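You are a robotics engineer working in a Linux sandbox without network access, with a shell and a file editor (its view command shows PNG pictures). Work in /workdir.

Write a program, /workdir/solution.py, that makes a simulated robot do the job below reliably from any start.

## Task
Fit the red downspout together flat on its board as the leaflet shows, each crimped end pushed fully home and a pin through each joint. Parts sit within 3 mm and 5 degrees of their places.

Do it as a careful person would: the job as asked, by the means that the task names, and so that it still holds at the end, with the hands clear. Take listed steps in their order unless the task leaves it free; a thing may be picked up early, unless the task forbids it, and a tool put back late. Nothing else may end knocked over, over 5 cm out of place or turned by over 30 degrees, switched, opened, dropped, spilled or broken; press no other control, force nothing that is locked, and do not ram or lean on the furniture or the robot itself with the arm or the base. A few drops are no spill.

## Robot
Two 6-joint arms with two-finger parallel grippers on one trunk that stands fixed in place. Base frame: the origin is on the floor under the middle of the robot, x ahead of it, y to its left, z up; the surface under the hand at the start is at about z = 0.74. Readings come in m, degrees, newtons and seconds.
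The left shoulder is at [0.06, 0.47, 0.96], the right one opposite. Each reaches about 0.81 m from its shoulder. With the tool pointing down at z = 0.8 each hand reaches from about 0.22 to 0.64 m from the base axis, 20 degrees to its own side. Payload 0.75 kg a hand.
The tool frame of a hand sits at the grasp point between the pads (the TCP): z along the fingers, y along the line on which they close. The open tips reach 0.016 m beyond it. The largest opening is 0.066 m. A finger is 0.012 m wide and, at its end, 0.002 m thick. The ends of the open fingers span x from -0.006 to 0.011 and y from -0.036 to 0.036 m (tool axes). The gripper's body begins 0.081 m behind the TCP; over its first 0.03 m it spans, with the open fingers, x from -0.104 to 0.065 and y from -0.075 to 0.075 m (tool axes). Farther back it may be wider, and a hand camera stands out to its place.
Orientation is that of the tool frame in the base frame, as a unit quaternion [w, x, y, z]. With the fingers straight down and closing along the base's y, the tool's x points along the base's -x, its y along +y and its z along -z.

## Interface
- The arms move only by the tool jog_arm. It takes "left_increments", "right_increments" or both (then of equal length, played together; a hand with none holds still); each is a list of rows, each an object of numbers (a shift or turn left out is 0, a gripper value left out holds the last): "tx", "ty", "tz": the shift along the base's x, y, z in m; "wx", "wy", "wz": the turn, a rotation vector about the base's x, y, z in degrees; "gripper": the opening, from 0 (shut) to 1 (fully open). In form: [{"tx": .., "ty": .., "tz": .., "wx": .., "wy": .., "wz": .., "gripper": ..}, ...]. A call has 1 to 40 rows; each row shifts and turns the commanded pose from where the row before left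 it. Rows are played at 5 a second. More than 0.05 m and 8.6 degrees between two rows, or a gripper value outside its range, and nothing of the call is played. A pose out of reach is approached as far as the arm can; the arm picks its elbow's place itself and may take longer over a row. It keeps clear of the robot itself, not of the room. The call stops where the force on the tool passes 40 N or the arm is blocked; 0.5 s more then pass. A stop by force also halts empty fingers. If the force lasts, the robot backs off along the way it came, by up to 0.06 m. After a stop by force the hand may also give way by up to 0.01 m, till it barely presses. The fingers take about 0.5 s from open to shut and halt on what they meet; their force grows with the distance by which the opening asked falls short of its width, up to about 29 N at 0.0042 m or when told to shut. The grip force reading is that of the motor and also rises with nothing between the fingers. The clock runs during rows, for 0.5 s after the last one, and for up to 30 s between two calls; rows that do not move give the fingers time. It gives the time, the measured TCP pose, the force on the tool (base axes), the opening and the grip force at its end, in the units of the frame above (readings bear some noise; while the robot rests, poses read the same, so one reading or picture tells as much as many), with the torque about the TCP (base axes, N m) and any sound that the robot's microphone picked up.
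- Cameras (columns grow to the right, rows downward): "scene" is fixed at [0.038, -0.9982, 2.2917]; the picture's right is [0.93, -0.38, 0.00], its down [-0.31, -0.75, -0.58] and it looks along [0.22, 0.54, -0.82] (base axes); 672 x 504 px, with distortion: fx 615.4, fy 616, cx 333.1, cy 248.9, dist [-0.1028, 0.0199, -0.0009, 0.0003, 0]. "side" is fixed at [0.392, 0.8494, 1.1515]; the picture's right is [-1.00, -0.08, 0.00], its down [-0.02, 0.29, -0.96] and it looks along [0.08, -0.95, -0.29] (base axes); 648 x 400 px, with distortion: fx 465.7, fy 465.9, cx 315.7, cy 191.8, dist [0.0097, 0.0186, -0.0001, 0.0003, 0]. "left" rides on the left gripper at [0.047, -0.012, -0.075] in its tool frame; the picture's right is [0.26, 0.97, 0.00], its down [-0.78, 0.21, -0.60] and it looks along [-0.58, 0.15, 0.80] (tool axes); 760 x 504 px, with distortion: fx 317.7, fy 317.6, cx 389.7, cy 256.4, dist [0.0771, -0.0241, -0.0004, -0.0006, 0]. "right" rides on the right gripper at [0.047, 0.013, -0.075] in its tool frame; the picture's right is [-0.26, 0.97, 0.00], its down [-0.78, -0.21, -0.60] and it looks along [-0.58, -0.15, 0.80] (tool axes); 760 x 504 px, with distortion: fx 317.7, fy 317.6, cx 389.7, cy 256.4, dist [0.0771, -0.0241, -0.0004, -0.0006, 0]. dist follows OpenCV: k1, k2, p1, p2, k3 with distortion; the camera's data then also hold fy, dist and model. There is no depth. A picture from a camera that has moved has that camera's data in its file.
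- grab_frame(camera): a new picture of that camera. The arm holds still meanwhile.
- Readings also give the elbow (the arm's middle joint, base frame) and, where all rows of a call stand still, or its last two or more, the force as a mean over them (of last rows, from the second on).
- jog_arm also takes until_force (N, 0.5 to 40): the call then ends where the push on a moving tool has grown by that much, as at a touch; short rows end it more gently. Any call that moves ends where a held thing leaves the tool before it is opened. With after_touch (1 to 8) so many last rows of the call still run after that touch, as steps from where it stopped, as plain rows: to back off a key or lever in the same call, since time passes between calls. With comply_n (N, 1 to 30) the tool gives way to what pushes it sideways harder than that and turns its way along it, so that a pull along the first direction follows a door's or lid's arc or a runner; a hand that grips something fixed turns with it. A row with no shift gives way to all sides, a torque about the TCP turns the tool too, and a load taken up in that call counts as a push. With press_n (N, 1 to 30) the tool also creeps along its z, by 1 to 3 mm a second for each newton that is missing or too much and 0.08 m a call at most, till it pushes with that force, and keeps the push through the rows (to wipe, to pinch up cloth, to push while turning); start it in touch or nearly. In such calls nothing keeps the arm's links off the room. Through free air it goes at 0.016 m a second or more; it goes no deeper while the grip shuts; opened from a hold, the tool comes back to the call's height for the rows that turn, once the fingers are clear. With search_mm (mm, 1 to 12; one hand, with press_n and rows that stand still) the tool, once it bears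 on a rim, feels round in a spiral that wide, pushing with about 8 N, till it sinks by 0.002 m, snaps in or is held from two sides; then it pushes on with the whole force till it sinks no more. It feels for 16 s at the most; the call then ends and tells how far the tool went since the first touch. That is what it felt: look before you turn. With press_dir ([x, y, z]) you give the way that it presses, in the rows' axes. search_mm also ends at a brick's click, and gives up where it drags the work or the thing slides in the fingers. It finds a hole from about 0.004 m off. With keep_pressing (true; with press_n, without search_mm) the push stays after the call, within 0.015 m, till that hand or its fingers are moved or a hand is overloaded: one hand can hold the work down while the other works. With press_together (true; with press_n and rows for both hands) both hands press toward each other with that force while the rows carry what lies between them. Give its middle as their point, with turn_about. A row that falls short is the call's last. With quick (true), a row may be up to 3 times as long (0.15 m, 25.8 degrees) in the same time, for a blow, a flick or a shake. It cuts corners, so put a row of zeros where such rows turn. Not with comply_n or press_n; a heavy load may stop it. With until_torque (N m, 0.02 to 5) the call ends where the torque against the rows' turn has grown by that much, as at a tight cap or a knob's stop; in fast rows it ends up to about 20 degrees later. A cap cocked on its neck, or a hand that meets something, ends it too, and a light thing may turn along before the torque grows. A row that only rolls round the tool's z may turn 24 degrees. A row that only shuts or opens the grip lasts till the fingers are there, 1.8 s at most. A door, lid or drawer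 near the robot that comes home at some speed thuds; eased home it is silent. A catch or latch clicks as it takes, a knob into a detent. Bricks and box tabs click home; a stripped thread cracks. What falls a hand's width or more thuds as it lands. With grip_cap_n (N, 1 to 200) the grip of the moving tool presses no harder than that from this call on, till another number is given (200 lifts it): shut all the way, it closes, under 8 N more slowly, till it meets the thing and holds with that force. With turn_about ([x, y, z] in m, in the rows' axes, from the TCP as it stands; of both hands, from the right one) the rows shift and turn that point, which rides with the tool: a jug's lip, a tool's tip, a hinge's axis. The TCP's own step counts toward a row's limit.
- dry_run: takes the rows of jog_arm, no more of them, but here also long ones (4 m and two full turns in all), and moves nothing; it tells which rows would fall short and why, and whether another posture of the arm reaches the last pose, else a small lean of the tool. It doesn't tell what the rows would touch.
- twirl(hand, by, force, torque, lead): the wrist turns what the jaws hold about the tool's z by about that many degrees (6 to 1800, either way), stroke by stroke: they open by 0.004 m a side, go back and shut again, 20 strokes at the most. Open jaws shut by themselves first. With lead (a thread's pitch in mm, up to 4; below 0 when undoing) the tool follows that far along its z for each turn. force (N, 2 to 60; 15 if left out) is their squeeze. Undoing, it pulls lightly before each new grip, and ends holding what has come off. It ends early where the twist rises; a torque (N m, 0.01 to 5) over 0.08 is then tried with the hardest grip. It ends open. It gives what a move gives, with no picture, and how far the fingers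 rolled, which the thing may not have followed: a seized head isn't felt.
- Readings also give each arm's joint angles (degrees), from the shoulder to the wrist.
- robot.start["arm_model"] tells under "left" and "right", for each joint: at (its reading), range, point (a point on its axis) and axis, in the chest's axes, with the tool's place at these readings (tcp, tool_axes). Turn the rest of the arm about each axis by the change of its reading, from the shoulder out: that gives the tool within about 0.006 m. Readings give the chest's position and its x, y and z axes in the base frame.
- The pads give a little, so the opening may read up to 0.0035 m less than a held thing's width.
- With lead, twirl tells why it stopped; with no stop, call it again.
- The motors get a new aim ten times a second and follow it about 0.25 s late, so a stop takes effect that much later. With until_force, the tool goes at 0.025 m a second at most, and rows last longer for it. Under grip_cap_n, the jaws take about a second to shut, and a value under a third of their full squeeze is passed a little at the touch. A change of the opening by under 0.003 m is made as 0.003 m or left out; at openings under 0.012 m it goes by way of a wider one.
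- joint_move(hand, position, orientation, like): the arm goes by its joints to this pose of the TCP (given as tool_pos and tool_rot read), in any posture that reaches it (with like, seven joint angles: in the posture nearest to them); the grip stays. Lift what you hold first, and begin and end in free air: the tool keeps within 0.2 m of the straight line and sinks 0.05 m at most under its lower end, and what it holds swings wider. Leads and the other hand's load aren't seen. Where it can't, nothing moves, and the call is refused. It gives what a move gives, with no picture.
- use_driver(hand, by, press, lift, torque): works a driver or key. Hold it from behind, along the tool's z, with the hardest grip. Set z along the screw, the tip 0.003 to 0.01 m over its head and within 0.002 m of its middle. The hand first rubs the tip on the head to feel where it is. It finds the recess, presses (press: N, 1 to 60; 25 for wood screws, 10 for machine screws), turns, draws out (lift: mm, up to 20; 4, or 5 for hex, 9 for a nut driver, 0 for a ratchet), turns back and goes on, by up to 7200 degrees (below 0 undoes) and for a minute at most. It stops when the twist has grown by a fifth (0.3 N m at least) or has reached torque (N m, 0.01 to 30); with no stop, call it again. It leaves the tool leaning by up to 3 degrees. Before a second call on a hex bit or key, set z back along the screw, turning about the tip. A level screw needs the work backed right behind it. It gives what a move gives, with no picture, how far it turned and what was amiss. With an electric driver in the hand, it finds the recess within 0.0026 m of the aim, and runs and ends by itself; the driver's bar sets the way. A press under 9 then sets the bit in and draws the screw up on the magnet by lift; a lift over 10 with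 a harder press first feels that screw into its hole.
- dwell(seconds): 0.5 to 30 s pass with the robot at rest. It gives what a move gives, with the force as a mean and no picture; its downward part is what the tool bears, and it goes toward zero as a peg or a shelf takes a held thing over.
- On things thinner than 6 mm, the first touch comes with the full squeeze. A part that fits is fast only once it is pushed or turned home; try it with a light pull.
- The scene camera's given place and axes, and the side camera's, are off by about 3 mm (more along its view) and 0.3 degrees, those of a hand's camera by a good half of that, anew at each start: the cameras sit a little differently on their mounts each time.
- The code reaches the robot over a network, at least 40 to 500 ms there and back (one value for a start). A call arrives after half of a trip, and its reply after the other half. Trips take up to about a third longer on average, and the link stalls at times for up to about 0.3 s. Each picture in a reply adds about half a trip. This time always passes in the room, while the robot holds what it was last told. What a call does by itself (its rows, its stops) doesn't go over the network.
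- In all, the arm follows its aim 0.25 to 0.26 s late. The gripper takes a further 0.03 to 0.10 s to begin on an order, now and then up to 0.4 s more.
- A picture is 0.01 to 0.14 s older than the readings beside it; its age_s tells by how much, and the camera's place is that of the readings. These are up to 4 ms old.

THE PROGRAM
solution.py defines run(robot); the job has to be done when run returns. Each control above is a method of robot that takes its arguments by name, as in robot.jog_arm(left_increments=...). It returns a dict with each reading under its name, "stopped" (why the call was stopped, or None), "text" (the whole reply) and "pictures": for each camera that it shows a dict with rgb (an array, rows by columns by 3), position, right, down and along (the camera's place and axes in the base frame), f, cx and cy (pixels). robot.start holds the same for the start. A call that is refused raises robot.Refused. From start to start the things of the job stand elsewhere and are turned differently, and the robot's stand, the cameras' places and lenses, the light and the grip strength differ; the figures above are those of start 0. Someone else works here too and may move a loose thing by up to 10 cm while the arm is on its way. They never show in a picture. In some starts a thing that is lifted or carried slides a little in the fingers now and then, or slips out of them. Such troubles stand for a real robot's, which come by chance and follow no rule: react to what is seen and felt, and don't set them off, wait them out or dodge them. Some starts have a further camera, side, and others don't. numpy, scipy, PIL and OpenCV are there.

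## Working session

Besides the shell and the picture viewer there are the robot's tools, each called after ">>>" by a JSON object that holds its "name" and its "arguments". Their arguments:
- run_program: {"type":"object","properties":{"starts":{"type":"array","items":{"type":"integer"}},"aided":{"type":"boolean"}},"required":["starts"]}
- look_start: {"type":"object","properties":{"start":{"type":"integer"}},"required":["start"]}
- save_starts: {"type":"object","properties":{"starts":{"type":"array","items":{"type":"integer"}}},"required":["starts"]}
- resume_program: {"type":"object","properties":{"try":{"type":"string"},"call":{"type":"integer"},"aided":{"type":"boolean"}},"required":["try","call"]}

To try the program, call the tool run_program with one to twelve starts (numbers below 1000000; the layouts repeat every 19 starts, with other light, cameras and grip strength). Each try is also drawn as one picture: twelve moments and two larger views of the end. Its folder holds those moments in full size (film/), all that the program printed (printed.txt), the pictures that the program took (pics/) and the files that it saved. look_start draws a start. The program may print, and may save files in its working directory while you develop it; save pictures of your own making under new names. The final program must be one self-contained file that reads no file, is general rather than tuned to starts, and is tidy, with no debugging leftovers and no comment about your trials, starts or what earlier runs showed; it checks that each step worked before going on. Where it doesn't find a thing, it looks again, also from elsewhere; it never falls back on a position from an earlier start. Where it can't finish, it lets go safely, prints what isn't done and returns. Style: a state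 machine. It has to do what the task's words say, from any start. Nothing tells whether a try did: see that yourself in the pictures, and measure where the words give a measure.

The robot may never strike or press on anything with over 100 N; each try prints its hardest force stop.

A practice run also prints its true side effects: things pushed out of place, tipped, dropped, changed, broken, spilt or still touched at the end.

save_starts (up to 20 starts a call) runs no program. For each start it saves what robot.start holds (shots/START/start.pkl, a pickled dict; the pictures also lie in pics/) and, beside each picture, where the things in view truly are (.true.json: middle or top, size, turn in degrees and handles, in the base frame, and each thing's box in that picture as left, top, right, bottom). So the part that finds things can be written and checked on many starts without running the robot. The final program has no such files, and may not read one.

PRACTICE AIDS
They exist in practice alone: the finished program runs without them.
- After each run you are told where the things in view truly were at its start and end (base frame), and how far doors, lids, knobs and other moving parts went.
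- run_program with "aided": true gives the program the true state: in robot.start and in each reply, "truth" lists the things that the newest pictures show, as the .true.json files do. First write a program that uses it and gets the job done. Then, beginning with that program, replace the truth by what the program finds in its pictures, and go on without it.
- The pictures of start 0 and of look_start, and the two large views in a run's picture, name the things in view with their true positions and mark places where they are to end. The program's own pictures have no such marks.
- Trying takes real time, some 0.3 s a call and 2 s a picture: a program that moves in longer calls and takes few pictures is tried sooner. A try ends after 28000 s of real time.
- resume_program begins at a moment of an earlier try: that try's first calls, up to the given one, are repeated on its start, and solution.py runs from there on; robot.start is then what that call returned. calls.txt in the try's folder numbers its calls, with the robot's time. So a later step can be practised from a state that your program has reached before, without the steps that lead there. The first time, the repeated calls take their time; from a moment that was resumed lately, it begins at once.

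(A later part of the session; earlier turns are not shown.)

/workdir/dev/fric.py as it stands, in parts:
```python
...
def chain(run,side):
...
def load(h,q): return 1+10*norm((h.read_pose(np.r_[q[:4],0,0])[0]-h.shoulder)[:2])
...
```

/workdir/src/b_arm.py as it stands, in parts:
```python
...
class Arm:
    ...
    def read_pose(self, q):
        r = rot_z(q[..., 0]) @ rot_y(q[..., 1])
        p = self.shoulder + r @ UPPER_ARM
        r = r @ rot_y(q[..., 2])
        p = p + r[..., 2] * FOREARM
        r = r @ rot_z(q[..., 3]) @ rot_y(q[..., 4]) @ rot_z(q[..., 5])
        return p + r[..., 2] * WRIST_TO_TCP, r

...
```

```bash
cd /workdir; cut -c1-200 runs/029_start101/printed.txt | grep -v '^   [0-9 -]*\.[0-9] .*err' | head -40; grep err runs/029_start101/printed.txt | head -52 | cut -c1-120
```

```text
87 [0s] PUSH A left lean0 tw0 tilt0 w57/66 lift0.0 cost4.5 [  0.542   0.312 345.044]->[  0.543   0.272 344.924]
     seen 89 A[ 0.7 -0.4 -0.7] moved[-0.6  0.3 -0.1]
     held 94 [ 1.6 -0.   0.2] [ 0.1 -0.3 -0. ] 0.0563
  !! TROUBLE 157 the hole in the long pipe is not where it should be
157 [148s] RECOVER 
157 [148s] SURVEY 
  located True B[ 0.1 -1.1  1.2] S[-0.3  1.  -0.2] A[ 0.9 -1.   0.5] L[ 0.3  1.8 -0.6] C[ 0.6  0.8 -0.4] M[ 1.1  0.1 -0.8] p[0.4 0.9 0.3] p[ 1.  -0.6  0.3] p[-1.2  0.8  1.3] p[-1.3  0.   0.3] p[ 0.9 -
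204 [268s] CARRY A left lean0 tw0 tilt0 w57/66 lift0.028 cost0.7 [  0.549   0.282 346.189]->[  0.55    0.299 343.113]
     seen 206 A[ 0.6 -0.6 -0.2] moved[-0.2  0.4 -0.6]
     held 212 [0.9 0.  3.6] [ 0.  -0.3 -0. ] 0.0563
220 [315s] MEASURE 
     seen 226 A[ 1.4 -0.  -0. ] moved[ 0.1 -0.   0. ] L[ 0.6  1.7 -0.6] moved[ 0. -0. -0.]
     seam A L [41.7 -4.6 -0.6] gap 41.7
226 [327s] PUSH A left lean0 tw0 tilt0 w57/66 lift0.0 cost4.5 [  0.552   0.298 343.673]->[  0.548   0.258 343.051]
     seen 228 A[ 0.5 -0.3 -0.4] moved[-0.9 -0.3 -0.4]
     held 234 [ 0.9 -0.   0.8] [-0.  -0.1  0. ] 0.0563
     seen 293 A[ 1.2 -1.8 -0.2] moved[ 0.  0. -0.] L[-19.1   0.3   0.1] moved[ 0.2  0.3 -0.1]
  !! TROUBLE 293 the crimp has not gone into the long pipe
293 [484s] RECOVER 
293 [484s] SURVEY 
  located True B[ 0.  -0.8  1.1] S[-0.3  1.  -0.3] A[ 0.9 -1.7  0.4] L[-0.2  1.6 -0.2] C[ 0.5  0.6 -0.3] M[ 1.1 -0.1 -0.7] p[-0.9  0.7  0.3] p[ 1.  -1.2  0.3] p[-1.2  0.8  1.3] p[-1.3  0.   0.3] p[ 1.
340 [605s] MEASURE 
     seen 346 A[ 1.6 -1.8 -0.3] moved[ 0. -0.  0.] L[ 1.2  1.7 -0.3] moved[ 0.  0. -0.]
     seam A L [20.4 -0.4 -3.1] gap 20.4
346 [625s] PUSH A left lean0 tw0 tilt0 w57/66 lift0.0 cost4.5 [  0.553   0.261 343.425]->[  0.557   0.244 340.373]
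     seen 348 A[ 1.  -1.2 -0.4] moved[-0.5  0.6 -0.1]
     held 354 [-0.2  0.   3.1] [-0.1  0.  -0. ] 0.0564
     seen 413 A[ 2.1 -1.8 -0.8] moved[ 0. -0.  0.] L[ 1.4  2.4 -0.4] moved[ 0.1  0.1 -0. ]
gap {(2, 3): np.float64(0.00626142822371343)} [ 0.0063  0.0013 -2.5595] [  0.6329   0.1401 263.334 ]
TRUE seams [ 8.2 -0.8 -3. ] [-182.5 -186.3  149. ] [382.9 135.2 -78. ] [143.7  30.    7. ] [ 207.5 -132.6  142. ]
   40.0  8.0 err [-1.5 -0.1 -3. ] [-0.1  0.5 -0.2] dq [-0.02  0.37 -0.08  0.49  0.01  0.  ] push [ 1. -1. -1.  1.  1.  1
   43.0  8.0 err [-1.1 -0.4 -2.8] [-0.2  0.4 -0.3] dq [-0.04  0.33 -0.04  0.4   0.01  0.07] push [ 1.  -1.   1.  -0.3 -1
   46.0  8.0 err [-0.5 -0.2 -3.2] [-0.2  0.4 -0.2] dq [-0.06  0.42 -0.14  0.31  0.01  0.04] push [ 1.  -1.   1.  -0.3 -1
   49.0  8.0 err [-1.5 -0.1 -3.3] [-0.2  0.4 -0.3] dq [ 0.04  0.39 -0.07  0.32 -0.03  0.25] push [ 1.  -1.   1.  -0.3 -1
   52.0  8.0 err [-1.1 -0.2 -3.6] [-0.3  0.3 -0.3] dq [ 0.03  0.48 -0.19  0.23  0.09  0.22] push [ 1.  -1.   1.  -0.3 -1
   55.0  8.0 err [-1.6 -0.1 -3.7] [-0.3  0.3 -0.3] dq [ 0.08  0.49 -0.17  0.24  0.06  0.27] push [ 1.  -1.   1.  -0.3 -1
   58.0  8.0 err [-0.9 -0.7 -3.7] [-0.2  0.3 -0.4] dq [-0.02  0.34  0.12  0.23 -0.16  0.28] push [ 1.  -1.   1.  -0.3 -1
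   61.0  8.0 err [-1.7 -0.3 -3.6] [-0.3  0.2 -0.3] dq [ 0.12  0.44 -0.09  0.14  0.04  0.4 ] push [ 1.  -1.   1.  -0.3 -1
   64.0  8.0 err [-1.1 -0.1 -3.8] [-0.3  0.2 -0.3] dq [ 0.05  0.54 -0.24  0.15  0.09  0.33] push [ 1.  -1.   1.  -0.3 -1
   64.0  8.0 err [-2.  -1.  -3.7] [-0.6  0.5 -0. ] dq [ 0.06  0.5  -0.19  0.35  0.37 -0.07] push [0. 0. 0. 0. 0. 0.]
   61.0  8.0 err [-3.1  0.2 -2.5] [-0.2  0.3  0.2] dq [ 0.24  0.29 -0.04  0.24  0.03 -0.07] push [-1.   1.  -1.   0.3  1
   58.0  8.0 err [-2.5  0.1 -1.5] [-0.1  0.3  0. ] dq [0.19 0.15 0.02 0.24 0.02 0.08] push [-1.   1.  -1.   0.3  1.  -1.
   55.0  8.0 err [-2.   0.5 -1.2] [-0.   0.2 -0.1] dq [ 0.14  0.16 -0.04  0.23 -0.02  0.15] push [-1.   1.  -1.   0.3  1
   52.0  8.0 err [-1.7  0.2 -1.4] [-0.   0.2  0. ] dq [ 0.1   0.14  0.02  0.22 -0.08  0.  ] push [-1.   1.  -1.   0.3  1
   49.0  8.0 err [-2.4  0.8 -1. ] [0.1 0.2 0. ] dq [ 0.2   0.1   0.02  0.21 -0.12  0.11] push [-1.   1.  -1.   0.3  1.  
   46.0  8.0 err [-1.9  0.1 -1.7] [-0.   0.3  0.1] dq [ 0.09  0.12  0.12  0.31 -0.14 -0.11] push [-1.   1.  -1.   0.3  1
   43.0  8.0 err [-2.2  0.5 -1.2] [-0.1  0.3  0.2] dq [ 0.14  0.21 -0.15  0.31  0.14 -0.16] push [-1.   1.  -1.   0.3  1
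   40.0  8.0 err [-1.8 -0.1 -1.8] [-0.1  0.3  0.1] dq [ 0.07  0.16  0.06  0.3  -0.02 -0.12] push [-1.   1.  -1.   0.3  1
   40.0 -2.0 err [-0.9  0.2  1.4] [0.  0.1 0.1] dq [ 0.07 -0.15 -0.01  0.1   0.16 -0.12] push [-0.3  1.   1.  -0.1 -1.  
   43.0 -2.0 err [1.9 0.1 1.8] [0.  0.1 0.1] dq [-0.22 -0.03 -0.33  0.11  0.35 -0.32] push [ 1.  -1.   1.  -0.3 -1.   1.
   46.0 -2.0 err [3.9 0.3 1.9] [ 0.1  0.2 -0.2] dq [-0.46  0.12 -0.64  0.22  0.52 -0.36] push [ 1.  -1.   1.  -0.3 -1.  
   49.0 -2.0 err [6.7 0.3 1.9] [ 0.2  0.  -0.5] dq [-0.72  0.15 -0.68  0.12  0.33 -0.32] push [ 1.  -1.   1.  -0.3 -1.  
   52.0 -2.0 err [ 5.8 -0.2  1.9] [ 0.4 -0.  -0.4] dq [-0.65 -0.15 -0.11  0.12 -0.15 -0.35] push [ 1.  -1.   1.  -0.3 -1
   55.0 -2.0 err [ 7.6 -0.3  2. ] [ 0.3  0.  -0.6] dq [-0.84 -0.02 -0.4   0.13  0.11 -0.26] push [ 1.  -1.   1.  -0.3 -1
   58.0 -2.0 err [5.9 0.1 1.7] [ 0.3  0.  -0.4] dq [-0.66 -0.02 -0.33  0.14  0.04 -0.27] push [ 1.  -1.   1.  -0.3 -1.  
   61.0 -2.0 err [ 7.2 -0.1  2. ] [ 0.4 -0.1 -0.6] dq [-0.76 -0.1  -0.24  0.04 -0.07 -0.18] push [ 1.  -1.   1.  -0.3 -1
   64.0 -2.0 err [ 5.3 -0.3  2.4] [ 0.2 -0.  -0.5] dq [-0.57 -0.15 -0.23  0.05  0.16 -0.11] push [ 1.  -1.   1.  -0.3 -1
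   64.0 -2.0 err [ 5.2 -0.3  2.3] [ 0.4 -0.1 -0.5] dq [-0.56 -0.27  0.05  0.04 -0.19 -0.08] push [0. 0. 0. 0. 0. 0.]
   61.0 -2.0 err [ 2.3 -0.   2.1] [-0.1  0.1 -0.2] dq [-0.25 -0.   -0.43  0.05  0.53 -0.09] push [-1.   1.  -1.   0.3  1
   58.0 -2.0 err [-0.5  0.1  2.1] [ 0.   0.1 -0.1] dq [ 0.01 -0.2  -0.05  0.14  0.23  0.1 ] push [-1.   1.  -1.   0.3  1
   55.0 -2.0 err [-3.3  0.4  1.9] [-0.1  0.3  0. ] dq [ 0.27 -0.13 -0.14  0.23  0.47  0.15] push [-1.   1.  -1.   0.3  1
   52.0 -2.0 err [-4.8  1.6  1.8] [0.1 0.3 0.3] dq [ 0.43 -0.13 -0.11  0.33  0.23  0.02] push [-1.   1.  -1.   0.3  1.  
   49.0 -2.0 err [-6.5  2.4  2. ] [0.2 0.3 0.5] dq [ 0.6  -0.15 -0.1   0.41  0.15 -0.1 ] push [-1.   1.  -1.   0.3  1.  
   46.0 -2.0 err [-7.7  3.1  2. ] [0.2 0.4 0.7] dq [ 0.72 -0.11 -0.18  0.52  0.19 -0.18] push [-1.   1.  -1.   0.3  1.  
   43.0 -2.0 err [-9.1  3.2  1.9] [0.4 0.5 0.8] dq [ 0.82 -0.24  0.07  0.61 -0.04 -0.27] push [-1.   1.  -1.   0.3  1.  
   40.0 -2.0 err [-10.3   4.1   2. ] [0.3 0.6 0.9] dq [ 0.95 -0.06 -0.27  0.71  0.23 -0.26] push [-1.   1.  -1.   0.3  1
   37.0 -2.0 err [-11.7   4.1   1.8] [0.4 0.6 1.1] dq [ 1.05 -0.23  0.07  0.8  -0.05 -0.35] push [-1.   1.  -1.   0.3  1
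   34.0 -2.0 err [-8.1  3.2  2. ] [0.5 0.6 0.7] dq [ 0.66 -0.28  0.14  0.79 -0.16 -0.33] push [-1.   1.  -1.   0.3  1.  
   31.0 -2.0 err [-8.7  4.   2. ] [0.4 0.6 0.9] dq [ 0.75 -0.09 -0.23  0.78  0.12 -0.44] push [-1.   1.  -1.   0.3  1.  
   28.0 -2.0 err [-10.9   3.8   2.1] [0.5 0.6 1.1] dq [ 0.96 -0.38  0.32  0.78 -0.24 -0.41] push [-1.   1.  -1.   0.3  1
   25.0 -2.0 err [-9.4  4.4  2.1] [0.6 0.8 0.8] dq [ 0.77 -0.17 -0.08  0.97 -0.05 -0.41] push [-1.   1.  -1.   0.3  1.  
   22.0 -2.0 err [-11.1   4.7   2.2] [0.5 0.8 0.9] dq [ 0.94 -0.16 -0.12  0.96  0.09 -0.34] push [-1.   1.  -1.   0.3  1
   19.0 -2.0 err [-11.5   4.9   1.8] [0.7 0.8 1. ] dq [ 0.96 -0.27  0.16  1.05 -0.29 -0.4 ] push [-1.   1.  -1.   0.3  1
   16.0 -2.0 err [-13.4   5.1   1.9] [0.5 0.7 1. ] dq [ 1.23 -0.31  0.23  0.85 -0.21 -0.14] push [-1.   1.  -1.   0.3  1
   13.0 -2.0 err [-11.6   4.8   1.5] [0.5 0.5 0.8] dq [ 1.1  -0.23  0.16  0.65 -0.21  0.03] push [-1.   1.  -1.   0.3  1
   10.0 -2.0 err [-14.1   4.9   1.4] [0.5 0.5 1. ] dq [ 1.35 -0.4   0.5   0.63 -0.39  0.1 ] push [-1.   1.  -1.   0.3  1
    7.0 -2.0 err [-11.3   4.6   1.8] [0.6 0.4 0.9] dq [ 1.06 -0.37  0.38  0.63 -0.39 -0.09] push [-1.   1.  -1.   0.3  1
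    4.0 -2.0 err [-13.3   5.    1.9] [0.5 0.5 1.1] dq [ 1.24 -0.39  0.39  0.73 -0.29 -0.12] push [-1.   1.  -1.   0.3  1
    1.0 -2.0 err [-9.9  4.   1.9] [0.6 0.5 0.8] dq [ 0.87 -0.43  0.46  0.72 -0.41 -0.17] push [-1.   1.  -1.   0.3  1.  
   -2.0 -2.0 err [-11.5   4.5   1.7] [0.4 0.6 0.9] dq [ 1.05 -0.27  0.21  0.71 -0.12 -0.1 ] push [-1.   1.  -1.   0.3  1
   40.0  8.0 err [-2.3  0.1 -2.1] [-0.3  0.2  0.2] dq [ 0.2   0.28 -0.11  0.09  0.13  0.02] push [-1.  -1.   1.  -0.6  1
   43.0  8.0 err [ 0.3 -0.8 -3.1] [-0.5  0.1 -0.2] dq [-0.06  0.49 -0.32  0.    0.33  0.15] push [ 1.  -1.   1.  -0.2 -1
```

```bash
cd /workdir; grep err runs/029_start101/printed.txt | sed -n '72,102p' | cut -c1-60; grep -n "truth\|tilt" /dev/null; ls dev; cat dev/x_servo.py | head -30
```

```text
   49.0 -2.0 err [6.9 0.  1.7] [ 0.2 -0.1 -0.2] dq [-0.66  0
   52.0 -2.0 err [ 6.8 -0.7  1.8] [ 0.  -0.2 -0.2] dq [-0.64
   55.0 -2.0 err [ 7.6 -0.3  1.9] [ 0.1 -0.2 -0.4] dq [-0.72
   58.0 -2.0 err [ 6.3 -0.4  1.9] [ 0.1 -0.2 -0.2] dq [-0.59
   61.0 -2.0 err [ 7.4 -0.8  1.9] [ 0.1 -0.2 -0.3] dq [-0.72
   64.0 -2.0 err [ 6.9 -0.7  1.7] [ 0.  -0.3 -0.5] dq [-0.63
   64.0 -2.0 err [ 5.9 -0.3  1.6] [ 0.1 -0.3 -0.4] dq [-0.52
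   61.0 -2.0 err [ 2.9 -0.3  1.6] [ 0.2 -0.2 -0.1] dq [-0.25
   58.0 -2.0 err [-0.  -0.3  1.6] [ 0.2 -0.1  0. ] dq [ 0.02
   55.0 -2.0 err [-2.3  0.5  2. ] [0.2 0.1 0.2] dq [ 0.2  -0
   52.0 -2.0 err [-4.  2.  2.] [0.  0.  0.4] dq [ 0.46 -0.01
   49.0 -2.0 err [-5.6  1.8  1.9] [0.  0.  0.9] dq [ 0.62 -0
   46.0 -2.0 err [-6.2  2.   1.7] [ 0.1 -0.   0.8] dq [ 0.69
   43.0 -2.0 err [-5.2  2.2  1.7] [ 0.1 -0.   0.8] dq [ 0.59
   40.0 -2.0 err [-6.1  2.4  1.9] [0.2 0.  0.8] dq [ 0.66 -0
   37.0 -2.0 err [-5.9  2.6  1.8] [0.2 0.2 0.8] dq [ 0.61 -0
   34.0 -2.0 err [-6.2  3.   1.9] [0.2 0.1 0.8] dq [ 0.65 -0
   31.0 -2.0 err [-5.7  2.6  1.8] [0.3 0.2 0.8] dq [ 0.56 -0
   28.0 -2.0 err [-6.1  2.9  1.5] [0.3 0.2 0.8] dq [ 0.61 -0
   25.0 -2.0 err [-7.4  3.   2. ] [0.3 0.3 0.9] dq [ 0.71 -0
   22.0 -2.0 err [-7.8  3.   1.7] [0.3 0.3 1. ] dq [ 0.74 -0
   19.0 -2.0 err [-7.4  2.7  1.8] [0.4 0.3 0.9] dq [ 0.66 -0
   16.0 -2.0 err [-8.8  3.5  1.7] [0.3 0.4 1.1] dq [ 0.82 -0
   13.0 -2.0 err [-8.8  4.1  1.7] [0.4 0.3 1.2] dq [ 0.85 -0
   10.0 -2.0 err [-10.7   4.    1.9] [0.5 0.4 1.4] dq [ 0.99
    7.0 -2.0 err [-7.6  3.3  1.9] [0.5 0.3 1.1] dq [ 0.67 -0
    4.0 -2.0 err [-8.9  4.   1.5] [0.1 0.1 1.2] dq [ 0.95 -0
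    1.0 -2.0 err [-10.3   4.1   1.7] [0.3 0.2 1.2] dq [ 1.03
   -2.0 -2.0 err [-6.6  2.8  1.9] [0.4 0.3 0.6] dq [ 0.59 -0
   40.0  8.0 err [-1.2 -1.6  0.2] [-0.2 -0.2  0.3] dq [ 0.16
   43.0  8.0 err [ 1.5 -2.3  0.4] [-0.4 -0.1 -0.2] dq [-0.13
__pycache__
base.py
devkit.py
e1.py
ed.py
fitarm.py
fric.py
grain.py
hp.py
hy.py
jl.py
kin.py
lay.py
lg.py
lib.py
map.pkl
map0.pkl
meas.py
mk.sh
mont.py
pinkit.py
plot.py
pm.py
pushes.py
sh.sh
sim.py
t1.py
t2.py
t3.py
t4.py
tp.py
trace.py
vis.py
x1.py
x2.py
x3.py
x4.py
x5.py
x6.py
x7.py
x8.py
x9.py
x_calib.py
x_servo.py
y1.py
y2.py
y3.py
def run(robot):
    b=Bot(robot); h='left'
    b.go('right',[.25,-.5,1.05],ori(0))
    p0=np.array([.48,.2,.93]); R0=ori(-30,15)
    b.go(h,p0,R0,rest=0); q0=ik(h,p0,R0)
    def qq(): return (ik(h,*b.pose(h))-q0).round(2),((b.pose(h)[0]-p0)*1e3).round(1),b.last['time_s']
    print('arrive',*qq())
    for i in range(10):
        b.last=robot.dwell(seconds=.5); print('dwell',*qq())
    for i in range(10):
        b.last=robot.jog_arm(left_increments=[{}]); print('zero',*qq())
    for i in range(5):
        b.last=robot.jog_arm(right_increments=[{'tx':.01}]); print('other',*qq())
    for i in range(5):
        r=robot.grab_frame(camera='left'); print('pic',r['pictures']['left']['position']); time.sleep(.5)
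    for i in range(10):
        b.last=robot.jog_arm(left_increments=[{'tz':.0001*(-1)**i}]); print('tiny',*qq())
```

```bash
cd /workdir; python dev/pushes.py 028_start10{0,1,2,3,4,5,6,8,9} | sed 's/  */ /g' | awk '{ if ($0 !~ /gap (3|4)[0-9]\./) print }' | cut -c1-170; grep -hE "seam|PUSH|PIN" runs/028_start104/printed.txt | cut -c1-60
```

```text
100 202 A lean 25 c 5.0 gap 17.3-> 0.2 off 0.8 shove [ 2.6 1.3 -0.1] | go [ 9 10 18 21 20 20] z [ 7.5 3.5 3. 0. -0.1 0.4] lat [ 3.9 -0. -0.1 -0.6 -0. 0.8]
101 161 A lean 0 c 4.5 gap 23.6-> 0.1 off 0.2 shove [ 1.9 1.8 -0.2] | go [12 13 23 24 24 25] z [1.4 2.5 0.4 0.9 0.4 0.5] lat [2.1 4. 2.1 4.1 1.3 1.9]
102 193 A lean 0 c 4.6 gap 15.0-> 0.5 off -0.5 shove [ 0.7 0.8 -0. ] | go [ 4 5 14 15 15 15] z [ 1. -0.4 2.2 1.5 0.6 -1.1] lat [ 2.6 1.2 2. 1.8 0.4 -0.5]
102 310 B lean 12 c 3.3 gap 2.5-> 0.4 off -0.6 shove [ 0.9 -0.8 0.2] | go [4 3 4 3] z [0.4 0.2 2.2 2.3] lat [-0.4 1.6 0. 0. ]
102 431 M lean 0 c 0.1 gap 2.1-> 1.5 off 0.8 shove [ 1.3 -0.1 -0.4] | go [3 4 2 2] z [2.9 3.1 0.4 0.3] lat [1.3 1.3 0.2 0.1]
102 457 M lean 0 c 0.1 gap 1.5-> 0.2 off 0.4 shove [ 3.1 -0. -0.1] | go [1 4 4] z [1.1 1.8 1.9] lat [0.2 0.1 0.2]
102 482 C lean-25 c 3.9 gap 0.7-> 1.9 off 2.2 shove [ 1.1 -3.3 -1.2] | go [1 3 1 1] z [5.8 1.2 0. 1.8] lat [-0.2 1.9 -0.4 -1. ]
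102 502 C lean-25 c 3.8 gap 1.9-> 0.9 off 1.4 shove [ 1.2 -3.1 -0.9] | go [0 2 2 2] z [-0.3 -0.4 0.7 0.6] lat [ 2.4 -0.5 -1.2 -2.4]
102 557 A lean 12 c 7.7 gap 1.4-> 0.0 off -0.3 shove [ 1.3 -0.1 0.2] | go [2 2] z [0.8 0.9] lat [-0.3 -0.2]
102 579 S lean 12 c 1.7 gap 4.6-> 0.2 off 1.3 shove [ 2.1 1.1 -0.7] | go [5 5] z [1.2 1.2] lat [0.1 0.2]
102 606 B lean 12 c 3.2 gap 2.3-> 0.1 off 0.7 shove [ 1.6 -0.4 -0.3] | go [5 3 4 4] z [2. 0.5 1.9 1.8] lat [-0.8 1.2 1.6 1.6]
102 681 S lean 12 c 2.0 gap 1.7-> 0.8 off 0.7 shove [ 2.3 -0. -0.6] | go [4 2 2 2] z [ 0.3 -0.5 -0.5 -0.4] lat [-0.2 -0.2 0.1 -0.2]
102 732 B lean 12 c 3.3 gap 2.3-> 0.9 off -0.3 shove [ 2.4 0.5 -0.5] | go [2 3 3] z [0.7 1. 1.1] lat [1.4 1.9 2. ]
102 792 M lean 0 c 0.1 gap 4.4-> 4.5 off -0.8 shove [6.3 2. 0.9] | go [4 5 6] z [0.4 0.9 1.2] lat [1. 1.3 1.1]
103 168 A lean 25 c 5.0 gap 16.1-> 1.5 off 0.8 shove [ 3.4 2.1 -0.6] | go [ 5 5 17 19 18 19] z [2.8 0.4 3.8 2.9 1.6 2.8] lat [1.8 2.6 1.7 2.7 1.8 2.2]
103 192 A lean 25 c 5.1 gap 1.5-> 0.8 off 0.6 shove [1.9 1. 0.3] | go [4 2 2 3] z [ 7.9 -0.1 1. 1.1] lat [ 1.8 -0.1 0.7 1. ]
103 406 S lean 25 c 0.6 gap 14.8-> 0.0 off 1.1 shove [ 3.4 1.7 -0.9] | go [ 5 6 16 16 18 18] z [3.1 1.1 0.2 0.6 1.2 1.3] lat [ 1.2 -0.1 -0.9 -1. -0.8 -0.2]
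103 473 B lean 12 c 3.3 gap 2.5-> 1.0 off -0.8 shove [ 1. 0.6 -0.5] | go [5 3 3 2] z [ 0. -0.2 -0. 1.3] lat [1.7 1.4 1.9 1.9]
103 511 S lean 25 c 3.4 gap 1.9-> 0.5 off 1.7 shove [-0. 2.1 -1.2] | go [2 2] z [0.8 3.8] lat [0.3 1. ]
104 172 A lean 0 c 4.6 gap 16.0-> 0.1 off -0.0 shove [1.9 0.3 0.2] | go [ 4 5 16 18 18 19] z [-0.5 0.1 5.4 1. -0. 0.1] lat [ 1.2 2.1 2. 1.7 -0.5 -0. ]
104 238 S lean 0 c 0.3 gap 1.7-> 1.3 off 0.6 shove [ 3.6 2. -1.3] | go [1 3 2 3] z [0.7 1.1 1.1 2.6] lat [ 1. -0. 1.8 2.2]
104 261 S lean 0 c 0.3 gap 1.3-> 0.6 off 1.1 shove [ 3.1 1.2 -0.8] | go [3 2 3 2] z [ 0.2 -0.5 0.9 1. ] lat [-2. -1.2 0.4 0.8]
104 383 A lean 12 c 8.0 gap 2.9-> 3.6 off 1.1 shove [ 4.7 -0.3 0.5] | go [6 4 3 2] z [ 1.8 -0.2 -0.4 -0.6] lat [-0.5 -1.4 -1.5 -1.5]
104 412 A lean 12 c 7.6 gap 3.6-> 0.3 off 0.5 shove [ 0.4 1.2 -0.5] | go [3 3 3 3] z [ 0.3 -0.1 -0. 0.1] lat [2. 1.7 0.8 0.4]
104 437 C lean-25 c 3.8 gap 3.2-> 0.1 off 1.5 shove [ 1.6 -3.6 -1.3] | go [2 5 4 5] z [0.2 2.5 0.7 0.8] lat [ 1.5 0.3 -2.8 -2.6]
104 565 S lean 12 c 1.9 gap 2.2-> 0.3 off 1.1 shove [ 1.3 1.1 -0.8] | go [4 4] z [0.7 0.7] lat [0.8 0.8]
105 129 A lean 25 c 5.0 gap 4.8-> 3.0 off 0.7 shove [ 4. -0.4 0.7] | go [9 6 8 7] z [ 5.9 -0.3 2.3 1.6] lat [ 2.1 -1.2 0.3 -0.4]
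105 150 A lean 25 c 5.0 gap 3.0-> 0.3 off -0.0 shove [ 3.8 1.6 -0.2] | go [-1 6 6 6] z [ 0.2 1.7 -0.1 0.2] lat [1.6 2.5 1. 1.3]
106 368 A lean 25 c 5.0 gap 1.2-> 0.7 off 0.3 shove [2.3 1.5 0.9] | go [1 3 3 3] z [-0.2 9.6 -0.1 0.6] lat [-0.6 3.2 1.1 1.5]
106 400 S lean 12 c 1.9 gap 4.6-> 0.6 off 0.5 shove [ 3.4 1. -0.6] | go [8 5 6 6] z [ 1.5 -0.8 1.1 1.1] lat [-0.5 -1.5 -1.6 -1.6]
106 424 B lean 12 c 3.0 gap 3.0-> 3.2 off -0.5 shove [4.1 0.6 0.5] | go [4 4 3 3] z [ 0.4 -0.2 1. 0.8] lat [0.8 1.3 1.9 1.7]
106 441 B lean 12 c 2.9 gap 3.2-> 0.0 off -0.2 shove [ 0.4 2.6 -1.7] | go [3 5 4 4] z [-0.1 1.6 0.6 0.6] lat [-0. -0.1 2.2 2.1]
106 607 B lean 12 c 3.3 gap 2.7-> 0.0 off -0.2 shove [ 1.5 1.1 -0.1] | go [4 5 5 5] z [0.5 2. 1.9 1.8] lat [ 0.5 -0.5 -0.3 0.3]
109 128 A lean 12 c 4.8 gap 0.0-> 0.0 off -2.1 shove [ 1.4 -0.9 0.1] | go [0 1 1] z [0.7 1.8 1.9] lat [ 0.4 -0.1 -0.1]
109 326 S lean 0 c 0.4 gap 1.0-> 0.3 off 0.8 shove [ 2.5 1.3 -1.2] | go [1 2 3 3] z [ 4.9 -0.1 2. 2.1] lat [ 0. -0.2 2.5 2.7]
109 609 A lean 25 c 8.8 gap 5.2-> 0.1 off 1.0 shove [ 0.9 1.4 -1.3] | go [6 6 6 6] z [ 0.4 0.5 -0.2 -0.2] lat [-0.6 0.5 1. 0.9]
109 635 C lean 0 c 4.4 gap 6.0-> 0.0 off 1.9 shove [ 2.8 1.9 -0.1] | go [5 5 6 7] z [1.8 2.8 2.2 1.4] lat [1.9 1.2 1.1 2.3]
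     seam A L [40.7 -1.4 -0.2] gap 40.7
98 [537s] PUSH A left lean0 tw0 tilt0 w57/66 lift0.0 cost4.5
     seam A L [-1.6 -0.2  0.6] gap nan
     seam A L [16.  -0.   1.3] gap 16.0
172 [819s] PUSH A left lean0 tw0 tilt0 w57/66 lift0.0 cost4.
     seam A L [-1.3  0.1  0.8] gap 0.1
     seam S A [40.1  1.9  0.4] gap 40.1
212 [965s] PUSH S left lean0 tw0 tilt0 w57/66 lift0.0 cost0.
     seam S A [ 1.8  0.6 -0.2] gap 1.7
238 [1058s] PUSH S left lean0 tw0 tilt0 w57/66 lift0.0 cost0
     seam S A [ 1.5  1.  -0.4] gap 1.3
     seam A L [-0.7  0.4  1.9] gap 0.7
261 [1134s] PUSH S left lean0 tw0 tilt0 w57/66 lift0.0 cost0
     seam S A [ 0.8  0.9 -0.9] gap 0.6
     seam B S [38.8  1.8  0.3] gap 38.8
297 [1247s] PUSH B left lean12 tw0 tilt0 w57/66 lift0.0 cost
     seam B S [-1.5 -0.5 -1.2] gap 0.0
     seam C L [37.8  4.5  0.4] gap 37.8
341 [1374s] PUSH C right lean-12 tw0 tilt-0 w57/66 lift0.0 c
     seam C L [8.4 1.5 2.8] gap 8.4
     seam A L [ 1.1  1.4 -1.8] gap 2.9
     seam S A [ 0.7  1.1 -1.8] gap 0.3
     seam B S [-1.1  0.3 -1.1] gap 0.0
383 [1504s] PUSH A left lean12 tw0 tilt0 w57/66 lift0.0 cost
     seam A L [2.3 1.2 0.2] gap 3.6
     seam C L [4.2 1.4 2.6] gap 4.2
412 [1582s] PUSH A left lean12 tw0 tilt0 w57/66 lift0.0 cost
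     seam A L [-1.1  1.2 -0.5] gap 0.3
     seam C L [3.5 1.5 2.3] gap 3.2
437 [1657s] PUSH C right lean-25 tw0 tilt-0 w57/66 lift0.0 c
     seam C L [0.3 1.2 0. ] gap 0.1
     seam M C [40.4 -1.8 -1.3] gap 40.4
476 [1776s] PUSH M right lean0 tw0 tilt0 w57/66 lift0.0 cost
     seam M C [-1.2  0.5  1.3] gap 0.0
     seam C L [ 0.   1.4 -0.3] gap 0.0
502 [1850s] PIN C right lean35 tw0 [  0.357  -0.168 246.   ]
     seam A L [-0.5  1.2 -2.1] gap 1.1
534 [1942s] PIN L left lean35 tw0 [  0.464   0.249 261.   ]
     seam S A [ 2.6  1.1 -3. ] gap 2.2
565 [2038s] PUSH S left lean12 tw0 tilt0 w57/66 lift0.0 cost
     seam S A [ 0.4  1.  -1.1] gap 0.3
580 [2082s] PIN A left lean35 tw0 [ 0.461  0.071 39.   ]
     seam B S [-0.1  0.9 -2.2] gap 0.7
626 [2228s] PIN S right lean35 tw0 [  0.386  -0.054 318.   ]
     seam M C [0.3 0.2 1.7] gap 0.8
685 [2426s] PIN M right lean35 tw0 [0.387 0.039 0.   ]
TRUE seams [ 1.4 -1.7 -1. ] [0.2 0.3 0. ] [0.3 1.  0. ] [ 1.
```

```bash
cd /workdir; cat > dev/jq.py <<'E'
exec(open('/workdir/dev/fric.py').read().split("if __name__")[0])
run,side,a,b=sys.argv[1],sys.argv[2],int(sys.argv[3]),int(sys.argv[4])
h,res=chain(run,side)
for m in res:
    if a<=m['n']<=b: print(m['n'],len(m['qs'])-1,(h.read_pose(m['q'])[0]*1e3).round(1),'q',m['q'].round(1),'moved',(m['q']-m['last']).round(2),'lag',(m['qs'][-2]-m['q']).round(2),'relax',(m['qs'][-1]-m['q']).round(2),m['w'])
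E
python dev/jq.py 028_start106 left 92 112; echo; python dev/jq.py 028_start103 left 86 104; python - <<'E'
import pickle
for n,k,kw,r in pickle.load(open('/workdir/runs/028_start106/log.pkl','rb')):
    if n==98: print(r['text'])
E
```

```text
92 29 [588.  166.1 877.6] q [-22.3  54.1  41.6 -24.6  76.9  71.2] moved [ 15.57  10.25 -10.44 -35.48   5.21 113.14] lag [-0.15 -1.32  1.33 -0.63 -0.97  0.45] relax [ 0.08 -2.08  0.79 -0.55 -0.85  0.26] 0.0659
94 5 [588.8 165.7 859.6] q [-22.3  54.6  44.1 -25.1  73.7  72.3] moved [ 0.03  0.55  2.49 -0.51 -3.22  1.04] lag [-0.04 -1.54  1.37 -0.55 -0.71  0.39] relax [ 0.02 -2.32  0.86 -0.42 -0.6   0.06] 0.0659
95 4 [587.4 165.5 857.4] q [-22.4  54.7  44.4 -25.   73.7  71.8] moved [-0.1   0.05  0.26  0.11 -0.03 -0.44] lag [-0.14 -3.24  1.53 -0.42 -0.81  0.25] relax [ 0.06 -2.71  1.06 -0.49 -0.73  0.44] 0.0659
96 4 [586.9 165.1 858.2] q [-22.4  54.5  44.6 -25.1  73.6  72.2] moved [-0.03 -0.17  0.2  -0.07 -0.06  0.39] lag [ 0.21 -3.42  1.52 -0.57 -0.85  0.67] relax [ 0.12 -2.89  1.06 -0.46 -0.77  0.34] 0.0659
97 4 [586.2 165.5 862.4] q [-22.4  53.4  45.9 -25.2  72.9  72.3] moved [ 0.02 -1.05  1.28 -0.13 -0.7   0.12] lag [ 0.29 -2.59  0.31 -0.3  -0.22  0.16] relax [ 0.15 -2.07 -0.14 -0.32 -0.15  0.21] 0.0659
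98 9 [588.2 166.5 824.1] q [-22.2  56.   48.4 -26.2  68.   75.3] moved [ 0.2   2.56  2.56 -0.99 -4.93  2.96] lag [-0.03 -0.94  0.95 -0.46 -0.8   0.33] relax [-0.04 -1.69  0.39 -0.32 -0.68 -0.02] 0.0659
100 8 [585.3 160.5 832.5] q [-22.8  55.2  48.4 -26.   68.4  75. ] moved [-0.67 -0.79  0.19  0.11  0.27 -0.26] lag [-0.33 -1.22  0.03 -0.39 -0.79 -0.15] relax [-0.1  -1.97  0.46 -0.52 -0.86  0.17] 0.0562
101 4 [585.8 157.4 828.3] q [-23.1  55.8  48.  -26.1  67.9  74.6] moved [-0.25  0.62 -0.35 -0.12 -0.54 -0.42] lag [-0.24 -1.16 -0.09 -0.36 -0.51  0.08] relax [-0.01 -1.93  0.38 -0.39 -0.42  0.4 ] 0.0562
102 4 [585.3 158.3 829.1] q [-23.1  55.9  47.7 -25.8  68.5  74.8] moved [ 0.02  0.04 -0.32  0.28  0.6   0.27] lag [ 0.13 -1.   -0.   -0.44 -0.57  0.49] relax [ 0.01 -1.77  0.47 -0.56 -0.66  0.25] 0.0562
103 4 [584.2 158.4 825.8] q [-23.1  56.2  47.7 -25.8  68.6  74.7] moved [-0.02  0.31 -0.   -0.02  0.09 -0.17] lag [ 0.15 -1.15  0.61 -0.76 -0.95  0.02] relax [ 0.06 -1.93  0.52 -0.67 -0.87  0.34] 0.0562
104 8 [585.4 135.  825.2] q [-25.2  59.7  40.9 -24.9  70.6  71.1] moved [-2.12  3.49 -6.8   0.94  1.99 -3.62] lag [-0.23 -1.52  0.68 -0.62 -0.93  0.15] relax [-0.   -2.3   1.15 -0.75 -1.01  0.48] 0.0562
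105 4 [584.8 135.3 824.1] q [-25.2  59.4  41.5 -25.   70.1  71.1] moved [ 0.01 -0.22  0.66 -0.11 -0.43  0.03] lag [-0.03 -2.88  1.13 -0.91 -0.8   0.82] relax [-0.02 -2.34  0.81 -0.82 -0.75  0.6 ] 0.0562
106 6 [585.2 125.  829.2] q [-26.1  60.3  38.9 -24.8  70.9  69.8] moved [-0.86  0.89 -2.67  0.2   0.78 -1.3 ] lag [-0.29 -0.86 -0.14 -0.49 -0.41  0.01] relax [-0.06 -1.63  0.32 -0.61 -0.48  0.33] 0.0562
107 4 [584.4 125.1 826. ] q [-26.1  60.9  38.3 -24.8  71.4  69.7] moved [-0.01  0.56 -0.54  0.01  0.47 -0.04] lag [-0.28 -0.9  -0.27 -0.45 -0.44 -0.04] relax [-0.1  -1.69  0.21 -0.56 -0.53  0.28] 0.0562
108 4 [585.4 123.9 828.6] q [-26.1  61.3  37.  -24.8  72.2  69.4] moved [-0.02  0.41 -1.29 -0.02  0.78 -0.36] lag [-0.28 -1.25  0.73 -0.38 -1.15  0.27] relax [-0.11 -2.01  1.21 -0.49 -1.23  0.58] 0.0562
109 4 [584.9 124.1 828.6] q [-26.1  61.4  36.9 -24.8  72.4  69.4] moved [ 0.    0.06 -0.13  0.01  0.27 -0.03] lag [-0.09 -1.78  0.42 -0.58 -0.83  0.32] relax [-0.09 -1.78  0.42 -0.58 -0.83  0.32] 0.0562
111 10 [586.2 122.2 890.8] q [-26.1  60.4  27.  -24.1  82.1  65.1] moved [ -0.02  -0.73 -11.12   0.72  10.52  -4.49] lag [-0.1  -2.43  2.39 -0.08 -1.71  0.27] relax [-0.09 -2.86  2.85 -0.21 -1.79  0.59] 0.0659
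112 18 [553.6 110.7 899.9] q [-39.4  49.8  43.3  10.6  74.7 108.7] moved [-13.28 -10.6   16.32  34.71  -7.42  43.58] lag [-0.24 -2.76  0.26 -0.1   0.14  0.06] relax [-0.01 -1.99 -0.24 -0.23  0.23 -0.27] 0.0659

86 10 [577.8 128.8 870.9] q [-37.   44.   62.3  14.5  50.6 -27.2] moved [ 2.35  7.17 -2.13 10.4   7.17  5.28] lag [ 0.19 -0.6  -0.68  0.72 -0.32 -0.63] relax [-0.02 -1.33 -0.76  0.59 -0.22 -0.3 ] 0.066
88 5 [577.9 129.  858.5] q [-36.9  44.7  63.7  15.   48.3 -27.7] moved [ 0.02  0.64  1.38  0.52 -2.32 -0.51] lag [ 0.09 -0.12 -0.58  0.49 -0.21 -0.22] relax [ 0.03 -0.84 -1.11  0.37 -0.1  -0.02] 0.066
89 4 [578.4 129.7 851.7] q [-36.9  45.7  62.8  14.9  49.  -27.4] moved [ 0.07  1.06 -0.89 -0.14  0.71  0.3 ] lag [ 0.22 -0.72 -0.86  0.3  -0.7   0.09] relax [ 0.01 -1.47 -0.51  0.39 -0.77 -0.14] 0.066
90 4 [578.2 128.6 850.5] q [-36.9  45.6  63.3  14.7  48.  -27.5] moved [ 0.   -0.11  0.56 -0.19 -0.94 -0.11] lag [-0.01 -2.24 -0.21  0.58 -0.43 -0.4 ] relax [ 0.01 -1.72 -0.7   0.58 -0.33 -0.09] 0.066
91 4 [578.2 128.7 852.5] q [-36.8  45.4  63.4  14.6  48.1 -27. ] moved [ 0.01 -0.21  0.01 -0.06  0.12  0.49] lag [-0.04 -2.29 -1.16  0.9  -0.11 -0.4 ] relax [-0.01 -1.79 -0.82  0.78 -0.19 -0.54] 0.066
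92 9 [576.5 128.  813.7] q [-36.9  48.3  65.7  15.5  42.8 -28.6] moved [-0.03  2.94  2.31  0.88 -5.35 -1.58] lag [ 0.   -0.25 -0.61  1.21 -0.57 -0.96] relax [ 0.01 -0.96 -1.16  1.07 -0.46 -0.61] 0.066
94 6 [576.7 121.9 819.5] q [-37.6  48.3  64.8  16.8  43.3 -31.5] moved [-0.77  0.01 -0.96  1.    1.15 -2.79] lag [-0.35 -0.42 -1.5   0.97 -0.19 -0.66] relax [-0.12 -1.15 -1.01  0.84 -0.28 -0.32] 0.0561
95 4 [577.7 121.4 817.5] q [-37.6  48.7  64.4  17.   43.2 -31.6] moved [-0.02  0.42 -0.38  0.19 -0.04 -0.1 ] lag [-0.43 -0.43 -1.43  0.91 -0.06 -0.62] relax [-0.2  -1.16 -0.94  0.78 -0.16 -0.31] 0.0561
96 4 [577.5 121.1 814.6] q [-37.6  49.2  64.   16.8  43.6 -31.2] moved [-0.01  0.49 -0.48 -0.21  0.38  0.47] lag [-0.5  -0.85 -0.72  0.92 -0.31 -0.76] relax [-0.28 -1.57 -0.47  0.97 -0.41 -0.77] 0.0561
97 4 [577.3 119.7 814.5] q [-37.7  49.3  63.9  16.8  43.4 -31.4] moved [-0.1   0.04 -0.02  0.   -0.21 -0.25] lag [-0.47 -2.42  0.23  1.27 -0.43 -1.23] relax [-0.25 -1.9  -0.11  1.13 -0.36 -0.9 ] 0.0561
98 8 [578.5  98.3 818. ] q [-39.6  52.   57.9  17.6  46.7 -33.1] moved [-1.83  2.78 -6.01  0.76  3.31 -1.7 ] lag [-0.65 -0.65 -1.09  0.8  -0.04 -1.01] relax [-0.42 -1.4  -0.6   0.69 -0.14 -0.68] 0.0561
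99 4 [574.4  96.6 814.3] q [-39.8  52.   58.6  17.2  46.4 -33.5] moved [-0.26 -0.02  0.65 -0.33 -0.3  -0.33] lag [-0.52 -0.64 -1.01  0.76  0.41 -0.71] relax [-0.29 -1.32 -1.21  0.85  0.31 -0.42] 0.0561
100 6 [574.6  87.  814.5] q [-40.7  53.8  55.   17.4  48.7 -33.9] moved [-0.83  1.77 -3.59  0.16  2.29 -0.4 ] lag [-0.51 -0.75 -1.26  0.84 -0.2  -0.85] relax [-0.28 -1.52 -0.76  0.77 -0.3  -0.52] 0.0561
101 4 [576.  85. 817.] q [-40.7  53.8  54.7  17.3  48.4 -33.8] moved [-0.02 -0.02 -0.31 -0.1  -0.26  0.1 ] lag [-0.02 -2.04 -1.13  1.   -0.2  -0.3 ] relax [-0.18 -1.55 -0.6   0.91 -0.14 -0.53] 0.0561
102 4 [575.4  86.2 816.6] q [-40.6  53.8  54.6  17.2  48.9 -33.6] moved [ 0.04  0.02 -0.08 -0.08  0.47  0.14] lag [ 0.04 -2.12 -0.03  1.23 -0.42 -0.6 ] relax [-0.12 -1.64 -0.38  1.1  -0.52 -0.66] 0.0561
103 4 [575.6  86.2 816.8] q [-40.7  53.7  54.7  17.3  48.8 -33.7] moved [-0.01 -0.05  0.09  0.14 -0.14 -0.07] lag [-0.19 -1.5  -0.72  0.72 -0.03 -0.45] relax [-0.19 -1.5  -0.72  0.72 -0.03 -0.45] 0.0561
time_s: 235.4
left_tool_pos: [0.5882, 0.1665, 0.8241]
left_tool_rot: [0.154, 0.683, 0.695, -0.164]
left_force: [3.2, -0.9, -1.2]
left_wrist_torque: [0.06, 0.04, 0.03]
left_width: 0.0659
left_gripper_force: 0.0
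left_joint angles: [22.2, 55.9, 0.0, 48.6, 26.2, 67.9, -75.3]
left_elbow: [0.3209, 0.3639, 1.0789]
right_tool_pos: [0.2791, -0.521, 1.051]
right_tool_rot: [-0.001, 0.0, 1.0, -0.002]
right_force: [0.3, 0.6, 0.1]
right_wrist_torque: [0.03, 0.0, -0.03]
right_width: 0.0659
right_gripper_force: 0.0
right_joint angles: [-12.9, -25.4, 0.0, 116.5, -0.3, 89.0, -12.9]
right_elbow: [-0.0131, -0.4531, 1.2569]
left joints allow a turn about the tool's z of: [100.0, -250.0]
chest position: [0.0001, 0.0, 0.96]
chest axes: [[1.0, 0.0, 0.0], [0.0, 1.0, 0.0], [0.0, 0.0, 1.0]]
```

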